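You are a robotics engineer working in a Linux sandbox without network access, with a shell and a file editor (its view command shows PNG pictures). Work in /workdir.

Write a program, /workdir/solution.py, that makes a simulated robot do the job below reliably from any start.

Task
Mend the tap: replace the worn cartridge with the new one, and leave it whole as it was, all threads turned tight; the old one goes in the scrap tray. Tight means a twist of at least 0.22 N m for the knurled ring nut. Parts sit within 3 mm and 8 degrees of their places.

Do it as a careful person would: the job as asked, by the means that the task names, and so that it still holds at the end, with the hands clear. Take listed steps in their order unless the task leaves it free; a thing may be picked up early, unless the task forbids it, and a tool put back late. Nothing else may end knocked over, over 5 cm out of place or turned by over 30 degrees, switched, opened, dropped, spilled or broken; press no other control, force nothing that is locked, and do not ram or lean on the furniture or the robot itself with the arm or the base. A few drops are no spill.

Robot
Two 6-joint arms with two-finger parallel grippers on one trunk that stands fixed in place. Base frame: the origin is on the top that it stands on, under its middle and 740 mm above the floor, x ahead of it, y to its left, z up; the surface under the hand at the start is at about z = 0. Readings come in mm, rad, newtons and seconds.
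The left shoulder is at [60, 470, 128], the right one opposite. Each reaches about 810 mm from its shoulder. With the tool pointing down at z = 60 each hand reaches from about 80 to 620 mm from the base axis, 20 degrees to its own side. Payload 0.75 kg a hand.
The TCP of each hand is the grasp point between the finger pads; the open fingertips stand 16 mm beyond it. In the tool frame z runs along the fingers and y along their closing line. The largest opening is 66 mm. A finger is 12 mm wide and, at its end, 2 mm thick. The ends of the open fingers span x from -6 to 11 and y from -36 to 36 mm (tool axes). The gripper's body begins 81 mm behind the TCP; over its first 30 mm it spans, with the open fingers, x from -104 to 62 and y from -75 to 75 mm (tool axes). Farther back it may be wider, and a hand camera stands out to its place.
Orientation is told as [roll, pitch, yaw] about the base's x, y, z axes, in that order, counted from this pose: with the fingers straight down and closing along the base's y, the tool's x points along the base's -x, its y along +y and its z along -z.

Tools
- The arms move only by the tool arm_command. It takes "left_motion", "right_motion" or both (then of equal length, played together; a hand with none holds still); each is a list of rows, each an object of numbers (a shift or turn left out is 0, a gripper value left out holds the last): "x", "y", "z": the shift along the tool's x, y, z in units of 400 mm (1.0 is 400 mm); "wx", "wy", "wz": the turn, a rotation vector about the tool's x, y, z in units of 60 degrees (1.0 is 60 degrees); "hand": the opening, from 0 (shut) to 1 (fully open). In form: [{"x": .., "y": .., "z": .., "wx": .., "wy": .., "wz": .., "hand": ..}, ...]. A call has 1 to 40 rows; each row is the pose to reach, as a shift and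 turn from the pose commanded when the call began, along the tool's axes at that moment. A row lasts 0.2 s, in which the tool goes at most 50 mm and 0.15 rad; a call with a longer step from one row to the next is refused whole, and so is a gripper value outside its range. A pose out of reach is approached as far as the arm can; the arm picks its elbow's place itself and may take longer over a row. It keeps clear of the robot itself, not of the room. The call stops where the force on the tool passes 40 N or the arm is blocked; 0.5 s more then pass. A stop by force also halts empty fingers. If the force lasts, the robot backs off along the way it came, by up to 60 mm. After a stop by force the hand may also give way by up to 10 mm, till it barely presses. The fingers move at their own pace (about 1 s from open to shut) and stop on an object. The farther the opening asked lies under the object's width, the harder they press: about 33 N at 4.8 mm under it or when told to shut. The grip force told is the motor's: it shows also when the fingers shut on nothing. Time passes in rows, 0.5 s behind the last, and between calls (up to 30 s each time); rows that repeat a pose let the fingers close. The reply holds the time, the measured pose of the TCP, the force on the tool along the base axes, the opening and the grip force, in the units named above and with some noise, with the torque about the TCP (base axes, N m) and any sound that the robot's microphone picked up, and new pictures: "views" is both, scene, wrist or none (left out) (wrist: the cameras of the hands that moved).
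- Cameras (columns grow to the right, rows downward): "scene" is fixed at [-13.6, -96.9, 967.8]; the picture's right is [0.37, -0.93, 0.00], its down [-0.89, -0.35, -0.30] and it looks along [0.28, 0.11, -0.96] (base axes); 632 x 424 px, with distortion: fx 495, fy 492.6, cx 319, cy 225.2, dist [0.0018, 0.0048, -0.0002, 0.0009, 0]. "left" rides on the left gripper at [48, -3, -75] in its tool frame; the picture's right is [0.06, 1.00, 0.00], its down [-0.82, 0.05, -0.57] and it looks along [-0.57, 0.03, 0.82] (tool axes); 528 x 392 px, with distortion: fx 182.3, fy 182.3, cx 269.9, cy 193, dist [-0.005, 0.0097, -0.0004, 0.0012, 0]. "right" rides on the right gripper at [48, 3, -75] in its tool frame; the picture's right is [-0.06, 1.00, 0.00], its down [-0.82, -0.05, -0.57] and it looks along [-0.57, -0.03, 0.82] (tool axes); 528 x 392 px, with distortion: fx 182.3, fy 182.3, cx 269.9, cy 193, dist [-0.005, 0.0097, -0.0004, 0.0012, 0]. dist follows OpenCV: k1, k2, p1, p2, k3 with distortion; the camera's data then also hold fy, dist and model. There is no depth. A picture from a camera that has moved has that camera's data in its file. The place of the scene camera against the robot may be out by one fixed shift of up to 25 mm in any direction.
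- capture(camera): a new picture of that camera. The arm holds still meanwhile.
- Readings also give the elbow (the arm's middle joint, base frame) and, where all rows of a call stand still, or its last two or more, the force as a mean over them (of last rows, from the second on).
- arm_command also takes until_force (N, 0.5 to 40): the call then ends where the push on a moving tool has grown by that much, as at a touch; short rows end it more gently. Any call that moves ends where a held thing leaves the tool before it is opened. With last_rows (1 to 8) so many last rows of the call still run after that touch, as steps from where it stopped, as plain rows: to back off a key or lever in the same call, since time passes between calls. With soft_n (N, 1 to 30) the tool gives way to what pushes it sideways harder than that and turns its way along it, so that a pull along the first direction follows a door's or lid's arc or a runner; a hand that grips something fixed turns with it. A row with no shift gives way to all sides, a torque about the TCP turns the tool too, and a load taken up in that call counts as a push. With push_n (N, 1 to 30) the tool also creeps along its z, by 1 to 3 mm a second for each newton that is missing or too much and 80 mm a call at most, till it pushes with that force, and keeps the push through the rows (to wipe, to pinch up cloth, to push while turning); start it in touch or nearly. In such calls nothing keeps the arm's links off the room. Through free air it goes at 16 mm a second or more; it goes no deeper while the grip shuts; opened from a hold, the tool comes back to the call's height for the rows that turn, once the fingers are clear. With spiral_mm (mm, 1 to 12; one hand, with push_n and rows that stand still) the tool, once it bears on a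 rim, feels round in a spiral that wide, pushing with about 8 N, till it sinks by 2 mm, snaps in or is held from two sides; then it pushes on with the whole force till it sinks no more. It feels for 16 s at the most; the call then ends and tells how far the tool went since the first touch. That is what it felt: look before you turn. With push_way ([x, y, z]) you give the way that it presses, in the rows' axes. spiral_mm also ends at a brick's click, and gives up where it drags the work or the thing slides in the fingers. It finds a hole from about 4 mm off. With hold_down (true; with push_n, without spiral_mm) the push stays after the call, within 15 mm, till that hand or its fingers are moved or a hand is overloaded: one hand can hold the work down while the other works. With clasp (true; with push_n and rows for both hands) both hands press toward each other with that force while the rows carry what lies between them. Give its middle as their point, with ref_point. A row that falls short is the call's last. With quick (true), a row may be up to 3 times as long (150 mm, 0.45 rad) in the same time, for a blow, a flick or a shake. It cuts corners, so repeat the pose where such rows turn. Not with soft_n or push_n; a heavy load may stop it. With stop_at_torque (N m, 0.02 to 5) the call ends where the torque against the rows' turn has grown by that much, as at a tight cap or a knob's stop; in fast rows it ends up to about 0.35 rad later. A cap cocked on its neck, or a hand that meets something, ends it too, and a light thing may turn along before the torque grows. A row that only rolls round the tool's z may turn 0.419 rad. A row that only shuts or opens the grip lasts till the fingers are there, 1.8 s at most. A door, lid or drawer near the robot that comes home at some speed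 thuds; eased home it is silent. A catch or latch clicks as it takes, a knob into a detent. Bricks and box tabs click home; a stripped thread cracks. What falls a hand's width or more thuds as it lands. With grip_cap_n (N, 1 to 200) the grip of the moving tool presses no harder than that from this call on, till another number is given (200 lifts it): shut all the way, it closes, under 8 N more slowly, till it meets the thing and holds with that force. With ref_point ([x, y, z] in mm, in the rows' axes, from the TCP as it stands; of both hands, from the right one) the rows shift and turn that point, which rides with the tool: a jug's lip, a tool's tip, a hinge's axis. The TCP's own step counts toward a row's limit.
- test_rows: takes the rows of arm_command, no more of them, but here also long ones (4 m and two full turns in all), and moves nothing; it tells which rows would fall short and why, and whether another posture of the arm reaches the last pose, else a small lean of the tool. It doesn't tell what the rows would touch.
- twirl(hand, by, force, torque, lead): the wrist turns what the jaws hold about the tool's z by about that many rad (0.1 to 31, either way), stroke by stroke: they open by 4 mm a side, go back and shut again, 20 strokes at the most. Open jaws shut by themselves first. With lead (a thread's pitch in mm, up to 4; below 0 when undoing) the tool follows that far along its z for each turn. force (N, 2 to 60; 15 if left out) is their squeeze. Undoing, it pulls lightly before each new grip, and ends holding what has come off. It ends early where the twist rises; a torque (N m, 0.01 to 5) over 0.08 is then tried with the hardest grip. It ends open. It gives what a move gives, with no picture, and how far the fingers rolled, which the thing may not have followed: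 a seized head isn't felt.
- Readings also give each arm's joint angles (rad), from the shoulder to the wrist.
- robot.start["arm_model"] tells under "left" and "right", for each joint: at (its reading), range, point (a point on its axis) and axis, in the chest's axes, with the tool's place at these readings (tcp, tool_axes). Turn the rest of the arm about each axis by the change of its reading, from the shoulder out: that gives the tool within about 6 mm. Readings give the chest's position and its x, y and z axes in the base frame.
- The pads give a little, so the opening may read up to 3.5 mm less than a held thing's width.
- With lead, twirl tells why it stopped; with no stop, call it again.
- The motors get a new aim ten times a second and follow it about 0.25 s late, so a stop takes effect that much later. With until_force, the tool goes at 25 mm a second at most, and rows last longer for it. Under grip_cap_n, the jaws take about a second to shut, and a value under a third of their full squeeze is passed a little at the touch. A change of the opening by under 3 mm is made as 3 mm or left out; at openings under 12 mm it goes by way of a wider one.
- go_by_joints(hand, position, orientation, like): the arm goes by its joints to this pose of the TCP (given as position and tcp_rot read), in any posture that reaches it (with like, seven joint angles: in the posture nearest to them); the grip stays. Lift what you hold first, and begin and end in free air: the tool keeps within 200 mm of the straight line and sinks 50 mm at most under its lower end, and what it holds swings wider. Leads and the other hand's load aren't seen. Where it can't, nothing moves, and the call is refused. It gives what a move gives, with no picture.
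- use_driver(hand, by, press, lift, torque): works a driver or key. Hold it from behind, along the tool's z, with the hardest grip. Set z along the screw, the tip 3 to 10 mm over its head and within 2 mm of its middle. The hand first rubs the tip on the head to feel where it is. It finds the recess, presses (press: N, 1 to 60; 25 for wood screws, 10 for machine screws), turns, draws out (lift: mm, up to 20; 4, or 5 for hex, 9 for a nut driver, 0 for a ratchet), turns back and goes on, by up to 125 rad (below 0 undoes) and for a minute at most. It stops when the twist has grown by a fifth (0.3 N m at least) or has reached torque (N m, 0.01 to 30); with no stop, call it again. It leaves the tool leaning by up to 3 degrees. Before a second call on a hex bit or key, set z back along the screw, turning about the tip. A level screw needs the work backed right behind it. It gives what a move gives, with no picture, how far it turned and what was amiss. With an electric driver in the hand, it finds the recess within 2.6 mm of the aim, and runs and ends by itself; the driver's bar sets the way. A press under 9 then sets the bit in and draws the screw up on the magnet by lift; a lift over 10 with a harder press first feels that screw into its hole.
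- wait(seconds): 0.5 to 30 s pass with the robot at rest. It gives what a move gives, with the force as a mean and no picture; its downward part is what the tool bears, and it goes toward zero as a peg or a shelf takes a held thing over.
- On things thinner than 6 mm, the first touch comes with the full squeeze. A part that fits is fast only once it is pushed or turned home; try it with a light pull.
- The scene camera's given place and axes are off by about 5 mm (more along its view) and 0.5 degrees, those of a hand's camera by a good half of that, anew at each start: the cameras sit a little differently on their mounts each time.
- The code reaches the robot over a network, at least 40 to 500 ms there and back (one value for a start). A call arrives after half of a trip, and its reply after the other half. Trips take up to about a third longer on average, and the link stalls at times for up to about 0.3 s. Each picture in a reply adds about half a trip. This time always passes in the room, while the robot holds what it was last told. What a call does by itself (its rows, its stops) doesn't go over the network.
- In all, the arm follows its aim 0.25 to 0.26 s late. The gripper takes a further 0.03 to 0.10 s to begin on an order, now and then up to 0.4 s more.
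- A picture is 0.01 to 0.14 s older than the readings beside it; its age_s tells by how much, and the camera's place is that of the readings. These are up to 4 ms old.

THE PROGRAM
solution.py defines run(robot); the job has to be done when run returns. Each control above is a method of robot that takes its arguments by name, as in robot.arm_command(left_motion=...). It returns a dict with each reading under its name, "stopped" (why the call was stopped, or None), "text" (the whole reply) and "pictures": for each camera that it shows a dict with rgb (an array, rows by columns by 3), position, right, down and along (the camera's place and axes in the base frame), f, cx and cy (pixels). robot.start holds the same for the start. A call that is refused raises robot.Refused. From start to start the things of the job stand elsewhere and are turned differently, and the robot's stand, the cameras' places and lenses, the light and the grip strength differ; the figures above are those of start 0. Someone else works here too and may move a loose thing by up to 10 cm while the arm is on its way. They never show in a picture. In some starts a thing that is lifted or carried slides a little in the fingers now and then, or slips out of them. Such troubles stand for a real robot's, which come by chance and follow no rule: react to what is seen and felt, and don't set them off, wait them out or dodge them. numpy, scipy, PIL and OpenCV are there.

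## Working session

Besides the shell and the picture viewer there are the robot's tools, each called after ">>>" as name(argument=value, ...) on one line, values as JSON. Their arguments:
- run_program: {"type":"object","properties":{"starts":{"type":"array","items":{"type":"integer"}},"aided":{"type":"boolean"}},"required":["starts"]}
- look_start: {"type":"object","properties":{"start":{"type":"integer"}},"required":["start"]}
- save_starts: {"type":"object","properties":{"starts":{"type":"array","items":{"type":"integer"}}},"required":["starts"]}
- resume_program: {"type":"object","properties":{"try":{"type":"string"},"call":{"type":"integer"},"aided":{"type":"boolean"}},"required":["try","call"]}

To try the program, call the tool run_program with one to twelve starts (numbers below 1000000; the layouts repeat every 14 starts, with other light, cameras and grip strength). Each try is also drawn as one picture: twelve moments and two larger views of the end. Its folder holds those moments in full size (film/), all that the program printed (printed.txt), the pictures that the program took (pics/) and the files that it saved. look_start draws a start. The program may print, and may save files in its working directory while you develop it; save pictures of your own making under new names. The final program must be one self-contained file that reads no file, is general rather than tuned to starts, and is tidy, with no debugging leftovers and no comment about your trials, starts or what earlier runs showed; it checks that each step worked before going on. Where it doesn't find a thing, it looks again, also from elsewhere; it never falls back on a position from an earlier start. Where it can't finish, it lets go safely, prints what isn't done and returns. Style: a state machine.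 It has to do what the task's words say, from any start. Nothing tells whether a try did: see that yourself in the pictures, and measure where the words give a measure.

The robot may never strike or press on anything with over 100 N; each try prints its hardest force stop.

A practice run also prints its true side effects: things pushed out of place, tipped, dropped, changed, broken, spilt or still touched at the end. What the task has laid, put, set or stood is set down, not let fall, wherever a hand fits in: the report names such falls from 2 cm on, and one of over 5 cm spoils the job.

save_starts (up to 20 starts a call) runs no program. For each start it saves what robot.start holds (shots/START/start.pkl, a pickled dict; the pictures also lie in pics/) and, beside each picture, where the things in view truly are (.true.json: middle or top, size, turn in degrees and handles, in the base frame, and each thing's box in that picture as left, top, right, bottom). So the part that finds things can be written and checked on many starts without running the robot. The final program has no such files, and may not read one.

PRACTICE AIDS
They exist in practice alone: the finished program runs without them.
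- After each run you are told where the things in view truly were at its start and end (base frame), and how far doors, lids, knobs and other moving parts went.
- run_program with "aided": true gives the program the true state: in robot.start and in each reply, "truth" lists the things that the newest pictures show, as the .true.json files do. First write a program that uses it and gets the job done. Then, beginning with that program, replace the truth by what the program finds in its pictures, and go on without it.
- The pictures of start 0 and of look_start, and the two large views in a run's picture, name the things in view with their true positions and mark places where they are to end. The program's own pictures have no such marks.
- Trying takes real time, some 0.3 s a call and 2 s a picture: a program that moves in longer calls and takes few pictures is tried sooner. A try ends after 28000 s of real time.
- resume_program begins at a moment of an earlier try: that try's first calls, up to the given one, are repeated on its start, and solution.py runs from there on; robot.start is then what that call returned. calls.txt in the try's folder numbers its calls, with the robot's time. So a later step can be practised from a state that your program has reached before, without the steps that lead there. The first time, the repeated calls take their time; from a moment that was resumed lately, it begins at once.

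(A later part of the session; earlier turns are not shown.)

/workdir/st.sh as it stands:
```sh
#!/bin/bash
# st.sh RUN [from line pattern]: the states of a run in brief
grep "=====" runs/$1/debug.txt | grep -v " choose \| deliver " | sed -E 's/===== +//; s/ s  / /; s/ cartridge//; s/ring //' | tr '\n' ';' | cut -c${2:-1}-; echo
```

>>> run_program(starts=[139,140,135,134,126,128,133,121,123,141,138,107], aided=true)

```text
start 139: the program ran to its end; ended at 822 s after 392 calls; force stops 0; side effects: none; picture: runs/047_start139/film.png
truly, at the start (base frame, mm): new cartridge middle [173.0, -229.0, 31.0], turned -159.0 degrees; chrome shroud middle [215.0, -50.0, 99.0], turned -90.0 degrees; tap lever middle [215.0, -82.0, 137.0], turned -90.0 degrees; scrap tray top [311.0, -206.0, 4.0], turned 159.0 degrees; scrap tray middle [311.0, -206.0, 15.0], turned 159.0 degrees
truly, at the end (base frame, mm): new cartridge middle [215.0, -50.0, 109.0], turned -104.0 degrees; chrome shroud middle [215.0, -50.0, 99.0], turned -90.0 degrees; tap lever middle [214.0, -81.0, 137.0], turned -93.0 degrees; worn cartridge middle [309.0, -206.0, 35.0], turned -106.0 degrees; scrap tray top [311.0, -206.0, 4.0], turned 159.0 degrees; scrap tray middle [311.0, -206.0, 15.0], turned 159.0 degrees
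Setback: the fingers did not close on the new cartridge
The tap is mended.
cpu 85

start 140: the program ran to its end; ended at 710 s after 391 calls; force stops 0; side effects: none; picture: runs/047_start140/film.png
truly, at the start (base frame, mm): new cartridge middle [325.0, 1.0, 31.0], turned 120.0 degrees; chrome shroud middle [215.0, 50.0, 99.0], turned -90.0 degrees; tap lever middle [215.0, 18.0, 137.0], turned -90.0 degrees; scrap tray top [212.0, -259.0, 4.0], turned -172.0 degrees; scrap tray middle [212.0, -259.0, 15.0], turned -172.0 degrees; mixer tap leaflet middle [569.0, -110.0, 133.0], turned -110.0 degrees
truly, at the end (base frame, mm): chrome shroud middle [215.0, 50.0, 99.0], turned -92.0 degrees; tap lever middle [215.0, 18.0, 137.0], turned -90.0 degrees; worn cartridge middle [196.0, -263.0, 35.0], turned -106.0 degrees; scrap tray top [212.0, -259.0, 4.0], turned -172.0 degrees; scrap tray middle [212.0, -259.0, 15.0], turned -172.0 degrees
Setback: the worn cartridge slipped in the fingers
The tap is mended.
cpu 91

start 135: the program ran to its end; ended at 949 s after 551 calls; force stops 2, the hardest at 48 N; side effects: none; picture: runs/047_start135/film.png
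truly, at the start (base frame, mm): new cartridge middle [194.0, -82.0, 31.0], turned 82.0 degrees; chrome shroud middle [215.0, 50.0, 99.0], turned -90.0 degrees; tap lever middle [215.0, 18.0, 137.0], turned -90.0 degrees; scrap tray top [225.0, -300.0, 4.0], turned -90.0 degrees; mixer tap leaflet middle [417.0, -116.0, 133.0], turned -84.0 degrees; scrap tray middle [225.0, -300.0, 15.0], turned -90.0 degrees
truly, at the end (base frame, mm): chrome shroud middle [215.0, 50.0, 99.0], turned -86.0 degrees; tap lever middle [215.0, 18.0, 137.0], turned -91.0 degrees; worn cartridge middle [227.0, -299.0, 35.0], turned -31.0 degrees; scrap tray top [225.0, -300.0, 4.0], turned -90.0 degrees; scrap tray middle [225.0, -300.0, 15.0], turned -90.0 degrees; mixer tap leaflet middle [417.0, -116.0, 133.0], turned -84.0 degrees
Setback: the fingers did not close on the worn cartridge
Setback: the left arm stopped in row 2 (left hand): the force on the tool passed its limit at 48 N (the readings are from after the stop); the commanded pose is now the measured one
Setback: the left arm fell short of its goal
Setback: the left arm stopped in row 3 (left hand): the held thing left the tool; the commanded pose is now the measured one
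Setback: the left arm stopped in row 3 (left hand): the force on the tool passed its limit at 40 N (the readings are from after the stop); the commanded pose is now the measured one
The tap is mended.
cpu 125

start 134: the program ran to its end; ended at 820 s after 410 calls; force stops 0; side effects: none; picture: runs/047_start134/film.png
truly, at the start (base frame, mm): new cartridge middle [83.0, -106.0, 31.0], turned 94.0 degrees; chrome shroud middle [215.0, 50.0, 99.0], turned -90.0 degrees; tap lever middle [215.0, 18.0, 137.0], turned -90.0 degrees; scrap tray top [225.0, -300.0, 4.0], turned -90.0 degrees; mixer tap leaflet middle [453.0, -174.0, 133.0], turned -97.0 degrees; scrap tray middle [225.0, -300.0, 15.0], turned -90.0 degrees
truly, at the end (base frame, mm): chrome shroud middle [215.0, 50.0, 99.0], turned -93.0 degrees; tap lever middle [215.0, 18.0, 137.0], turned -90.0 degrees; worn cartridge middle [224.0, -303.0, 35.0], turned -118.0 degrees; scrap tray top [225.0, -300.0, 4.0], turned -90.0 degrees; scrap tray middle [225.0, -300.0, 15.0], turned -90.0 degrees; mixer tap leaflet middle [453.0, -174.0, 133.0], turned -97.0 degrees
Setback: the lever slipped in the fingers
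Setback: the lever is not where it was
Setback: the new cartridge slipped in the fingers
The tap is mended.
cpu 175

start 126: the program ran to its end; ended at 543 s after 308 calls; force stops 0; side effects: none; picture: runs/047_start126/film.png
truly, at the start (base frame, mm): new cartridge middle [325.0, 1.0, 31.0], turned 120.0 degrees; chrome shroud middle [215.0, 50.0, 99.0], turned -90.0 degrees; tap lever middle [215.0, 18.0, 137.0], turned -90.0 degrees; scrap tray top [212.0, -259.0, 4.0], turned -172.0 degrees; scrap tray middle [212.0, -259.0, 15.0], turned -172.0 degrees; mixer tap leaflet middle [569.0, -110.0, 133.0], turned -110.0 degrees
truly, at the end (base frame, mm): chrome shroud middle [215.0, 50.0, 99.0], turned -92.0 degrees; tap lever middle [215.0, 18.0, 137.0], turned -90.0 degrees; worn cartridge middle [212.0, -263.0, 35.0], turned -32.0 degrees; scrap tray top [212.0, -259.0, 4.0], turned -172.0 degrees; scrap tray middle [212.0, -259.0, 15.0], turned -172.0 degrees
The tap is mended.
cpu 33

start 128: the program ran to its end; ended at 701 s after 346 calls; force stops 0; side effects: none; picture: runs/047_start128/film.png
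truly, at the start (base frame, mm): new cartridge middle [144.0, -79.0, 31.0], turned -3.0 degrees; chrome shroud middle [115.0, 50.0, 99.0], turned -90.0 degrees; tap lever middle [115.0, 18.0, 137.0], turned -90.0 degrees; scrap tray top [99.0, -200.0, 4.0], turned 100.0 degrees; mixer tap leaflet middle [359.0, -207.0, 133.0], turned -106.0 degrees; scrap tray middle [99.0, -200.0, 15.0], turned 100.0 degrees
truly, at the end (base frame, mm): chrome shroud middle [115.0, 50.0, 99.0], turned -89.0 degrees; tap lever middle [114.0, 18.0, 137.0], turned -91.0 degrees; worn cartridge middle [100.0, -198.0, 35.0], turned -151.0 degrees; scrap tray top [99.0, -200.0, 4.0], turned 100.0 degrees; mixer tap leaflet middle [359.0, -207.0, 133.0], turned -106.0 degrees; scrap tray middle [99.0, -200.0, 15.0], turned 100.0 degrees
The tap is mended.
cpu 32

start 133: the program ran to its end; ended at 699 s after 344 calls; force stops 1, the hardest at 40 N; side effects: none; picture: runs/047_start133/film.png
truly, at the start (base frame, mm): new cartridge middle [209.0, -262.0, 31.0], turned 65.0 degrees; chrome shroud middle [215.0, -50.0, 99.0], turned -90.0 degrees; tap lever middle [215.0, -82.0, 137.0], turned -90.0 degrees; scrap tray top [225.0, -400.0, 4.0], turned -90.0 degrees; scrap tray middle [225.0, -400.0, 15.0], turned -90.0 degrees; mixer tap leaflet middle [536.0, -167.0, 133.0], turned -90.0 degrees
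truly, at the end (base frame, mm): chrome shroud middle [215.0, -50.0, 99.0], turned -94.0 degrees; tap lever middle [215.0, -81.0, 137.0], turned -90.0 degrees; worn cartridge middle [226.0, -402.0, 35.0], turned -1.0 degrees; scrap tray top [225.0, -400.0, 4.0], turned -90.0 degrees; scrap tray middle [225.0, -400.0, 15.0], turned -90.0 degrees; mixer tap leaflet middle [536.0, -167.0, 133.0], turned -90.0 degrees
Setback: the right arm stopped in row 1 (right hand): the force on the tool passed its limit at 40 N (the readings are from after the stop); the commanded pose is now the measured one
The tap is mended.
cpu 56

start 121: the program ran to its end; ended at 753 s after 389 calls; force stops 0; side effects: none; picture: runs/047_start121/film.png
truly, at the start (base frame, mm): new cartridge middle [194.0, -82.0, 31.0], turned 82.0 degrees; chrome shroud middle [215.0, 50.0, 99.0], turned -90.0 degrees; tap lever middle [215.0, 18.0, 137.0], turned -90.0 degrees; scrap tray top [225.0, -300.0, 4.0], turned -90.0 degrees; mixer tap leaflet middle [417.0, -116.0, 133.0], turned -84.0 degrees; scrap tray middle [225.0, -300.0, 15.0], turned -90.0 degrees
truly, at the end (base frame, mm): chrome shroud middle [215.0, 50.0, 99.0], turned -91.0 degrees; tap lever middle [215.0, 18.0, 137.0], turned -91.0 degrees; worn cartridge middle [217.0, -290.0, 22.0], turned -148.0 degrees; scrap tray top [225.0, -300.0, 4.0], turned -90.0 degrees; scrap tray middle [225.0, -300.0, 15.0], turned -90.0 degrees; mixer tap leaflet middle [417.0, -116.0, 133.0], turned -84.0 degrees
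Setback: the worn cartridge slipped in the fingers
Setback: the worn cartridge is not where it was
The tap is mended.
cpu 126

start 123: the program ran to its end; ended at 572 s after 300 calls; force stops 0; side effects: none; picture: runs/047_start123/film.png
truly, at the start (base frame, mm): new cartridge middle [251.0, -192.0, 31.0], turned 149.0 degrees; chrome shroud middle [215.0, -50.0, 99.0], turned -90.0 degrees; tap lever middle [215.0, -82.0, 137.0], turned -90.0 degrees; scrap tray top [225.0, -400.0, 4.0], turned -90.0 degrees; scrap tray middle [225.0, -400.0, 15.0], turned -90.0 degrees; mixer tap leaflet middle [510.0, -324.0, 133.0], turned -86.0 degrees
truly, at the end (base frame, mm): new cartridge middle [215.0, -49.0, 109.0], turned 109.0 degrees; chrome shroud middle [215.0, -50.0, 99.0], turned -88.0 degrees; tap lever middle [216.0, -81.0, 137.0], turned -88.0 degrees; worn cartridge middle [226.0, -399.0, 35.0], turned -31.0 degrees; scrap tray top [225.0, -400.0, 4.0], turned -90.0 degrees; scrap tray middle [225.0, -400.0, 15.0], turned -90.0 degrees; mixer tap leaflet middle [510.0, -324.0, 133.0], turned -86.0 degrees
The tap is mended.
cpu 30

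start 141: the program ran to its end; ended at 542 s after 319 calls; force stops 1, the hardest at 40 N; side effects: none; picture: runs/047_start141/film.png
truly, at the start (base frame, mm): new cartridge middle [130.0, -47.0, 31.0], turned 175.0 degrees; chrome shroud middle [165.0, 100.0, 99.0], turned -90.0 degrees; tap lever middle [165.0, 68.0, 137.0], turned -90.0 degrees; mixer tap leaflet middle [412.0, -135.0, 133.0], turned -75.0 degrees; scrap tray middle [122.0, -197.0, 15.0], turned -130.0 degrees
truly, at the end (base frame, mm): chrome shroud middle [165.0, 100.0, 99.0], turned -90.0 degrees; tap lever middle [165.0, 68.0, 137.0], turned -90.0 degrees; worn cartridge middle [124.0, -202.0, 35.0], turned 165.0 degrees; scrap tray top [122.0, -197.0, 4.0], turned -130.0 degrees; scrap tray middle [122.0, -197.0, 15.0], turned -130.0 degrees; mixer tap leaflet middle [412.0, -135.0, 133.0], turned -75.0 degrees
Setback: the left arm stopped in row 4 (left hand): the force on the tool passed its limit at 40 N (the readings are from after the stop); the commanded pose is now the measured one
The tap is mended.
cpu 34

start 138: the program ran to its end; ended at 538 s after 309 calls; force stops 0; side effects: none; picture: runs/047_start138/film.png
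truly, at the start (base frame, mm): new cartridge middle [342.0, 87.0, 31.0], turned 135.0 degrees; chrome shroud middle [215.0, 50.0, 99.0], turned -90.0 degrees; tap lever middle [215.0, 18.0, 137.0], turned -90.0 degrees; scrap tray top [225.0, -300.0, 4.0], turned -90.0 degrees; mixer tap leaflet middle [503.0, -182.0, 133.0], turned -94.0 degrees; scrap tray middle [225.0, -300.0, 15.0], turned -90.0 degrees
truly, at the end (base frame, mm): chrome shroud middle [215.0, 50.0, 99.0], turned -84.0 degrees; tap lever middle [215.0, 18.0, 137.0], turned -90.0 degrees; worn cartridge middle [225.0, -301.0, 35.0], turned -165.0 degrees; scrap tray top [225.0, -300.0, 4.0], turned -90.0 degrees; scrap tray middle [225.0, -300.0, 15.0], turned -90.0 degrees; mixer tap leaflet middle [503.0, -182.0, 133.0], turned -94.0 degrees
The tap is mended.
cpu 32

start 107: the program ran to its end; ended at 922 s after 406 calls; force stops 0; side effects: none; picture: runs/047_start107/film.png
truly, at the start (base frame, mm): new cartridge middle [194.0, -82.0, 31.0], turned 82.0 degrees; chrome shroud middle [215.0, 50.0, 99.0], turned -90.0 degrees; tap lever middle [215.0, 18.0, 137.0], turned -90.0 degrees; scrap tray top [225.0, -300.0, 4.0], turned -90.0 degrees; mixer tap leaflet middle [417.0, -116.0, 133.0], turned -84.0 degrees; scrap tray middle [225.0, -300.0, 15.0], turned -90.0 degrees
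truly, at the end (base frame, mm): chrome shroud middle [215.0, 50.0, 99.0], turned -90.0 degrees; tap lever middle [211.0, 19.0, 137.0], turned -97.0 degrees; worn cartridge middle [226.0, -301.0, 35.0], turned -75.0 degrees; scrap tray top [225.0, -300.0, 4.0], turned -90.0 degrees; scrap tray middle [225.0, -300.0, 15.0], turned -90.0 degrees; mixer tap leaflet middle [417.0, -116.0, 133.0], turned -84.0 degrees
Setback: there is no room for the new cartridge
Setback: the ring nut slipped in the fingers
Setback: the ring nut is not where it was
The tap is mended.
cpu 132
```

```bash
cd /workdir && for s in 139 140 135 134 133 121 141 107; do echo "== $s"; ./st.sh 047_start$s | cut -c1-2600; done
```

```text
== 139
0 survey ;54 take_stock ;72 take_off lever;80 lift_off lever;84 park lever;100 take_off shroud;110 lift_off shroud;120 park shroud;136 unscrew nut;206 lift_off nut;213 park nut;229 take_off worn;247 lift_off worn;251 scrap worn;268 check_tray worn;269 fetch new;300 put_on new;335 check_seat new;it sits 4.6 mm over its seat;361 take_off new;Setback: the fingers did not close on the new;427 doubt new;427 recover new;431 check_seat new;it sits 4.7 mm over its seat;458 take_off new;515 lift_off new;518 put_on new;543 check_seat new;it sits -0.5 mm over its seat;545 fetch nut;567 put_on nut;619 tighten nut;the nut took a twist of 0.46 N m;725 fetch shroud;737 put_on shroud;768 check_seat shroud;it sits 0.7 mm over its seat and has snapped in;770 fetch lever;782 put_on lever;810 check_seat lever;it sits 0.1 mm over its seat and has snapped in;The tap is mended.;cpu 85;

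== 140
0 survey ;44 take_stock ;57 take_off lever;65 lift_off lever;69 park lever;84 take_off shroud;93 lift_off shroud;103 park shroud;117 unscrew nut;181 lift_off nut;187 park nut;201 take_off worn;214 lift_off worn;222 park worn;236 fetch worn;254 scrap worn;272 fetch worn;296 scrap worn;311 fetch worn;337 scrap worn;353 fetch worn;366 scrap worn;Setback: the worn slipped in the fingers;372 recover worn;375 search worn;395 check_tray worn;424 fetch new;451 put_on new;476 check_seat new;it sits -1.3 mm over its seat;478 fetch nut;492 put_on nut;530 tighten nut;the nut took a twist of 0.47 N m;628 fetch shroud;639 put_on shroud;666 check_seat shroud;it sits -0.7 mm over its seat and has snapped in;669 fetch lever;680 put_on lever;704 check_seat lever;it sits 0.0 mm over its seat and has snapped in;The tap is mended.;cpu 91;

== 135
0 survey ;43 take_stock ;55 take_off lever;62 lift_off lever;66 park lever;80 take_off shroud;88 lift_off shroud;97 park shroud;111 unscrew nut;172 lift_off nut;177 park nut;192 take_off worn;Setback: the fingers did not close on the worn;205 doubt worn;205 recover worn;208 take_off worn;257 lift_off worn;261 park worn;274 fetch worn;290 scrap worn;305 check_tray worn;306 fetch new;342 park new;Setback: the left arm stopped in row 2 (left hand): the force on the tool passed its limit at 48 N (the readings are from after the stop); the commanded pose is now the measured one;344 recover new;346 park new;Setback: the left arm fell short of its goal;364 recover new;367 fetch new;378 put_on new;402 check_seat new;it sits 3.5 mm over its seat;423 push_home new;Setback: the left arm stopped in row 3 (left hand): the held thing left the tool; the commanded pose is now the measured one;449 recover new;452 check_seat new;it sits 9.4 mm over its seat;454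 push_home new;472 check_seat new;it sits 6.0 mm over its seat;474 take_off new;480 lift_off new;484 put_on new;507 check_seat new;it sits 4.8 mm over its seat;528 take_off new;579 lift_off new;582 put_on new;601 check_seat new;it sits 3.3 mm over its seat;603 take_off new;609 lift_off new;Setback: the left arm stopped in row 3 (left hand): the force on the tool passed its limit at 40 N (the readings are from after the stop); the commanded pose is now the measured one;617 recover new;620 check_seat new;it sits 8.0 mm over its seat;639 take_off new;688 lift_off new;692 put_on new;713 check_seat new;it sits 0.5 mm over its seat;715 fetch nut;726 put_on nut;762 tighten nut;the nut took a twist of 0.45 N m;853 fetch shroud;863 put_on shroud;891 check_seat shroud;it sits -0.7 mm over its seat and has snapped in;893 fetch lever;903 put_on lever;926 check_seat lever;it sits 0.1 mm over its seat;929 push_home lever;943 check_seat lever;it sits -0.3 mm over its seat and has snapped in;The tap is mended.;cpu 125;

== 134
0 survey ;44 take_stock ;56 take_off lever;63 lift_off lever;67 park lever;Setback: the lever slipped in the fingers;70 recover lever;73 take_off lever;93 missing lever;Setback: the lever is not where it was;93 recover lever;98 search lever;167 fetch lever;207 park lever;226 search lever;246 fetch lever;287 park lever;298 take_off shroud;309 lift_off shroud;318 park shroud;333 unscrew nut;396 lift_off nut;402 park nut;415 take_off worn;428 lift_off worn;433 park worn;447 fetch worn;464 scrap worn;481 check_tray worn;482 fetch new;502 park new;Setback: the new slipped in the fingers;505 recover new;507 park new;518 fetch new;536 put_on new;559 check_seat new;it sits -0.8 mm over its seat;581 fetch nut;604 put_on nut;642 tighten nut;the nut took a twist of 0.46 N m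;738 fetch shroud;748 put_on shroud;776 check_seat shroud;it sits -2.5 mm over its seat and has snapped in;779 fetch lever;789 put_on lever;813 check_seat lever;it sits -0.1 mm over its seat and has snapped in;The tap is mended.;cpu 175;

== 133
0 survey ;54 take_stock ;72 take_off lever;80 lift_off lever;84 park lever;100 take_off shroud;110 lift_off shroud;120 park shroud;135 unscrew nut;199 lift_off nut;204 park nut;220 take_off worn;239 lift_off worn;246 scrap worn;266 check_tray worn;267 fetch new;290 put_on new;323 check_seat new;it sits -2.6 mm over its seat;325 fetch nut;338 put_on nut;383 tighten nut;the nut took a twist of 0.46 N m;488 fetch shroud;500 put_on shroud;Setback: the right arm stopped in row 1 (right hand): the force on the tool passed its limit at 40 N (the readings are from after the stop); the commanded pose is now the measured one;527 recover shroud;531 check_seat shroud;it sits 1.8 mm over its seat;556 push_home shroud;612 check_seat shroud;it sits 0.5 mm over its seat and has snapped in;637 fetch lever;658 put_on lever;686 check_seat lever;it sits -0.1 mm over its seat and has snapped in;The tap is mended.;cpu 56;

== 121
0 survey ;42 take_stock ;54 take_off lever;61 lift_off lever;65 park lever;80 take_off shroud;88 lift_off shroud;98 park shroud;112 unscrew nut;178 lift_off nut;184 park nut;198 take_off worn;211 lift_off worn;215 park worn;Setback: the worn slipped in the fingers;217 recover worn;220 take_off worn;240 missing worn;Setback: the worn is not where it was;240 recover worn;266 search worn;292 fetch worn;338 scrap worn;338 park worn;353 search worn;371 fetch worn;412 scrap worn;430 check_tray worn;430 fetch new;454 park new;466 fetch new;485 put_on new;508 check_seat new;it sits 0.8 mm over its seat;510 fetch nut;522 put_on nut;558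 tighten nut;the nut took a twist of 0.46 N m;655 fetch shroud;665 put_on shroud;693 check_seat shroud;it sits -0.4 mm over its seat and has snapped in;695 fetch lever;705 put_on lever;729 check_seat lever;it sits 0.2 mm over its seat;731 push_home lever;746 check_seat lever;it sits 0.0 mm over its seat and has snapped in;The tap is mended.;cpu 126;

== 141
0 survey ;43 take_stock ;56 take_off lever;63 lift_off lever;67 park lever;81 take_off shroud;90 lift_off shroud;99 park shroud;112 unscrew nut;172 lift_off nut;179 park nut;192 take_off worn;206 lift_off worn;210 park worn;224 fetch worn;242 scrap worn;254 check_tray worn;255 fetch new;282 put_on new;304 check_seat new;it sits 2.2 mm over its seat;306 push_home new;Setback: the left arm stopped in row 4 (left hand): the force on the tool passed its limit at 40 N (the readings are from after the stop); the commanded pose is now the measured one;319 recover new;321 check_seat new;it sits 0.1 mm over its seat;323 fetch nut;333 put_on nut;368 tighten nut;the nut took a twist of 0.44 N m;465 fetch shroud;476 put_on shroud;502 check_seat shroud;it sits 0.1 mm over its seat and has snapped in;504 fetch lever;515 put_on lever;536 check_seat lever;it sits 0.1 mm over its seat and has snapped in;The tap is mended.;cpu 34;

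== 107
0 survey ;49 take_stock ;63 take_off lever;71 lift_off lever;76 park lever;94 take_off shroud;105 lift_off shroud;116 park shroud;133 unscrew nut;204 lift_off nut;213 park nut;229 take_off worn;244 lift_off worn;249 park worn;270 search worn;299 fetch worn;339 scrap worn;358 check_tray worn;359 fetch new;407 park new;Setback: there is no room for the new;407 recover new;440 park new;460 fetch new;472 put_on new;506 check_seat new;it sits 0.5 mm over its seat;508 fetch nut;522 put_on nut;Setback: the nut slipped in the fingers;526 recover nut;530 tighten nut;555 missing nut;Setback: the nut is not where it was;555 recover nut;569 search nut;593 fetch nut;626 put_on nut;634 park nut;651 fetch nut;663 put_on nut;706 tighten nut;the nut took a twist of 0.43 N m;819 fetch shroud;832 put_on shroud;871 check_seat shroud;it sits -0.0 mm over its seat and has snapped in;874 fetch lever;886 put_on lever;914 check_seat lever;it sits -0.6 mm over its seat and has snapped in;The tap is mended.;cpu 132;
```

```bash
cd /workdir && for s in 140 135 134 121 107; do echo "== $s"; grep -n -B4 "slipped\|left the tool" runs/047_start$s/debug.txt | cut -c1-330; done
```

```text
== 140
293-=====    366 s  scrap worn cartridge
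294-205 368.4 go<travel<scrap r 6 [  3.2   2.2 -37.4] 0  | [ 224.9 -248.9  111.1] 94  F [ 1.4  0.1 -5.5] Tz 0.03 gap 33.1  
295-206 369.2 look<look<scrap r 1 [0. 0. 0.] 0  | [ 225.1 -248.4  111.9] 94  F [ 0.2  0.3 -5.2] Tz 0.0 gap 33.1  
296-       find_held ['worn cartridge'] [ 2.1 -0.1 14.5] axis [-10.  -1.  99.] 1v yaw -78.9 share [0.8] 66 rise 0 score 0.73 ('TRUE', [215.0, -258.0, 95.0], 1)
297:207 372.4 go<travel<set_down<scrap r 6 [ 1.5  2.7 21.2] 0  | [ 222.2 -251.8   91.9] 94  F [ 0.  -0.2 -0.3] Tz -0.01 gap 0.0 stopped in row 6 (right hand): the held thing left the tool; the commanded pose is now the measured one stopped in row 6 (right hand): the held thing left the tool; the commanded pose is now the measure
298:===== Setback: the worn cartridge slipped in the fingers
== 135
348-233 443.4 press<push_home l 4 [ 1.5 -0.8  7.8] 0  | [217.6  49.2 157.6] -91 tcp@tap [  1.6   0.2 156.5] [0.3 0. ] F [ 1.5 -2.5  6.3] Tz 0.0 gap 8.2  stops so far: 1, the hardest at 48 N
349-234 444.9 press<push_home l 4 [ 1.5 -0.9  7.8] 0  | [217.5  49.3 157.5] -91 tcp@tap [  1.5   0.1 156.4] [0.3 0. ] F [ 1.  -2.5 14.2] Tz 0.02 gap 8.2  stops so far: 1, the hardest at 48 N
350-235 446.2 press<push_home l 4 [ 1.4 -0.8  7.9] 0  | [216.6  50.7 154.9] -91 tcp@tap [  0.1  -0.8 153.8] [-0.2 -0.1] F [ 0.9 -4.6 19.4] Tz 0.03 gap 7.8  stops so far: 1, the hardest at 48 N
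351-236 447.6 press<push_home l 4 [-0.4  0.1  2.5] 0  | [216.5  50.8 154.5] -91 tcp@tap [  0.   -0.9 153.4] [-0.3 -0.1] F [ 1.3 -3.4 24.1] Tz 0.06 gap 7.8  stops so far: 1, the hardest at 48 N
352:237 448.8 press<push_home l 4 [ 1.3 -0.8  8.1] 0  | [219.9  55.7 147.3] -91 tcp@tap [ -4.9   2.6 146.2] [-1.7 -0.4] F [-1.   4.5  0.8] Tz 0.0 gap 0.0 stopped in row 3 (left hand): the held thing left the tool; the commanded pose is now the measured one stops so far: 1, the hardest at 48 N stopped in row 3 (left hand): the he
353:===== Setback: the left arm stopped in row 3 (left hand): the held thing left the tool; the commanded pose is now the measured one
== 134
54-30 66.0 step<slide_to<lift_off l 3 [  0.    0.2 -10.5] 0  | [215.3  48.6 158.6] -89 part@tap [  0.1   1.1 140.9] [ 0.1 -0. ] F [ 0.4 -1.1 -5.4] Tz 0.04 gap 41.1  
55-31 67.1 step<slide_to<lift_off l 3 [ -1.   -2.6 -10.7] 0  | [215.6  49.4 169.7] -89 part@tap [ -0.6   1.4 152. ] [ 0.  -0.1] F [ 1.4 -3.7 -5.1] Tz -0.02 gap 41.1  
56-=====     67 s  deliver lever
57-=====     67 s  park lever
58:32 70.5 go<travel<park l 17 [111.6 116.6 120.3] 1  | [278.4 113.8  87.3] -90  F [-0.9  1.2  0. ] Tz 0.01 gap 0.0 stopped in row 10 (left hand): the held thing left the tool; the commanded pose is now the measured one stopped in row 10 (left hand): the held thing left the tool; the commanded pose is now the measured one
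59:===== Setback: the lever slipped in the fingers
--
329-223 502.4 look<look<fetch r 1 [0. 0. 0.] 0  | [  84.4 -104.7   57.9] 21  F [ 0.1  2.8 -5.7] Tz 0.0 gap 33.3  
330-       find_held ['new cartridge'] [ 1.7  0.2 36.4] axis [   1.   -1. -100.] 1v yaw -158.2 share [0.89] 111 rise 0 score 0.84 ('TRUE', [83.0, -106.0, 52.0], 0)
331-=====    502 s  deliver new cartridge
332-=====    502 s  park new cartridge
333:224 505.3 go<travel<park r 8 [-58.9  19.9  -7.8] 0  | [131.6 -65.1  62.4] 21  F [ 0.5  1.5 -0.2] Tz 0.02 gap 21.3 stopped in row 8 (right hand): the held thing left the tool; the commanded pose is now the measured one stopped in row 8 (right hand): the held thing left the tool; the commanded pose is now the measured one
334:===== Setback: the new cartridge slipped in the fingers
== 121
175-121 213.8 step<slide_to<lift_off l 3 [ -0.2   0.3 -10.1] 0  | [217.3  50.5 120.4] -91 part@tap [-0.8 -0.3 86.2] [ 0.9 -0. ] F [  3.8  -2.6 -16.1] Tz -0.05 gap 33.6  
176-122 215.0 step<slide_to<lift_off l 3 [  0.7   1.7 -10.1] 0  | [217.   49.3 141. ] -91 part@tap [  1.8  -0.4 106.7] [-1.2 -0.3] F [ 0.8 -1.8 -4.7] Tz 0.01 gap 33.6  
177-=====    215 s  deliver worn cartridge
178-=====    215 s  park worn cartridge
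179:123 217.3 go<travel<park l 16 [-106.2 -103.5   65.3] -15  | [166.8   0.4 131.1] -84  F [-0.5  0.6  2.9] Tz 0.0 gap 0.0 stopped in row 8 (left hand): the held thing left the tool; the commanded pose is now the measured one stopped in row 8 (left hand): the held thing left the tool; the commanded pose is now the measured one
180:===== Setback: the worn cartridge slipped in the fingers
== 107
328-224 522.0 look<look<fetch l 1 [0. 0. 0.] 0  | [ 39.5 176.7  40.2] -92  F [ 0.6 -0.7 -7.1] Tz 0.02 gap 48.5  
329-       find_held ['ring nut'] [ 0.3  0.2 18.5] axis [  -0.   -0. -100.] 1v yaw -101.4 share [0.84] 80 rise 0 score 0.83 ('TRUE', [37.0, 175.0, 36.0], 0)
330-=====    522 s  deliver ring nut
331-=====    522 s  put_on ring nut
332:225 526.5 go<travel<put_on l 18 [ -95.5  163.  -117.7] -3  | [157.2  94.7  87.9] -89  F [ 0.4 -2.8  1.1] Tz -0.01 gap 0.0 stopped in row 12 (left hand): the held thing left the tool; the commanded pose is now the measured one stopped in row 12 (left hand): the held thing left the tool; the commanded pose is now the measured 
333:===== Setback: the ring nut slipped in the fingers
```

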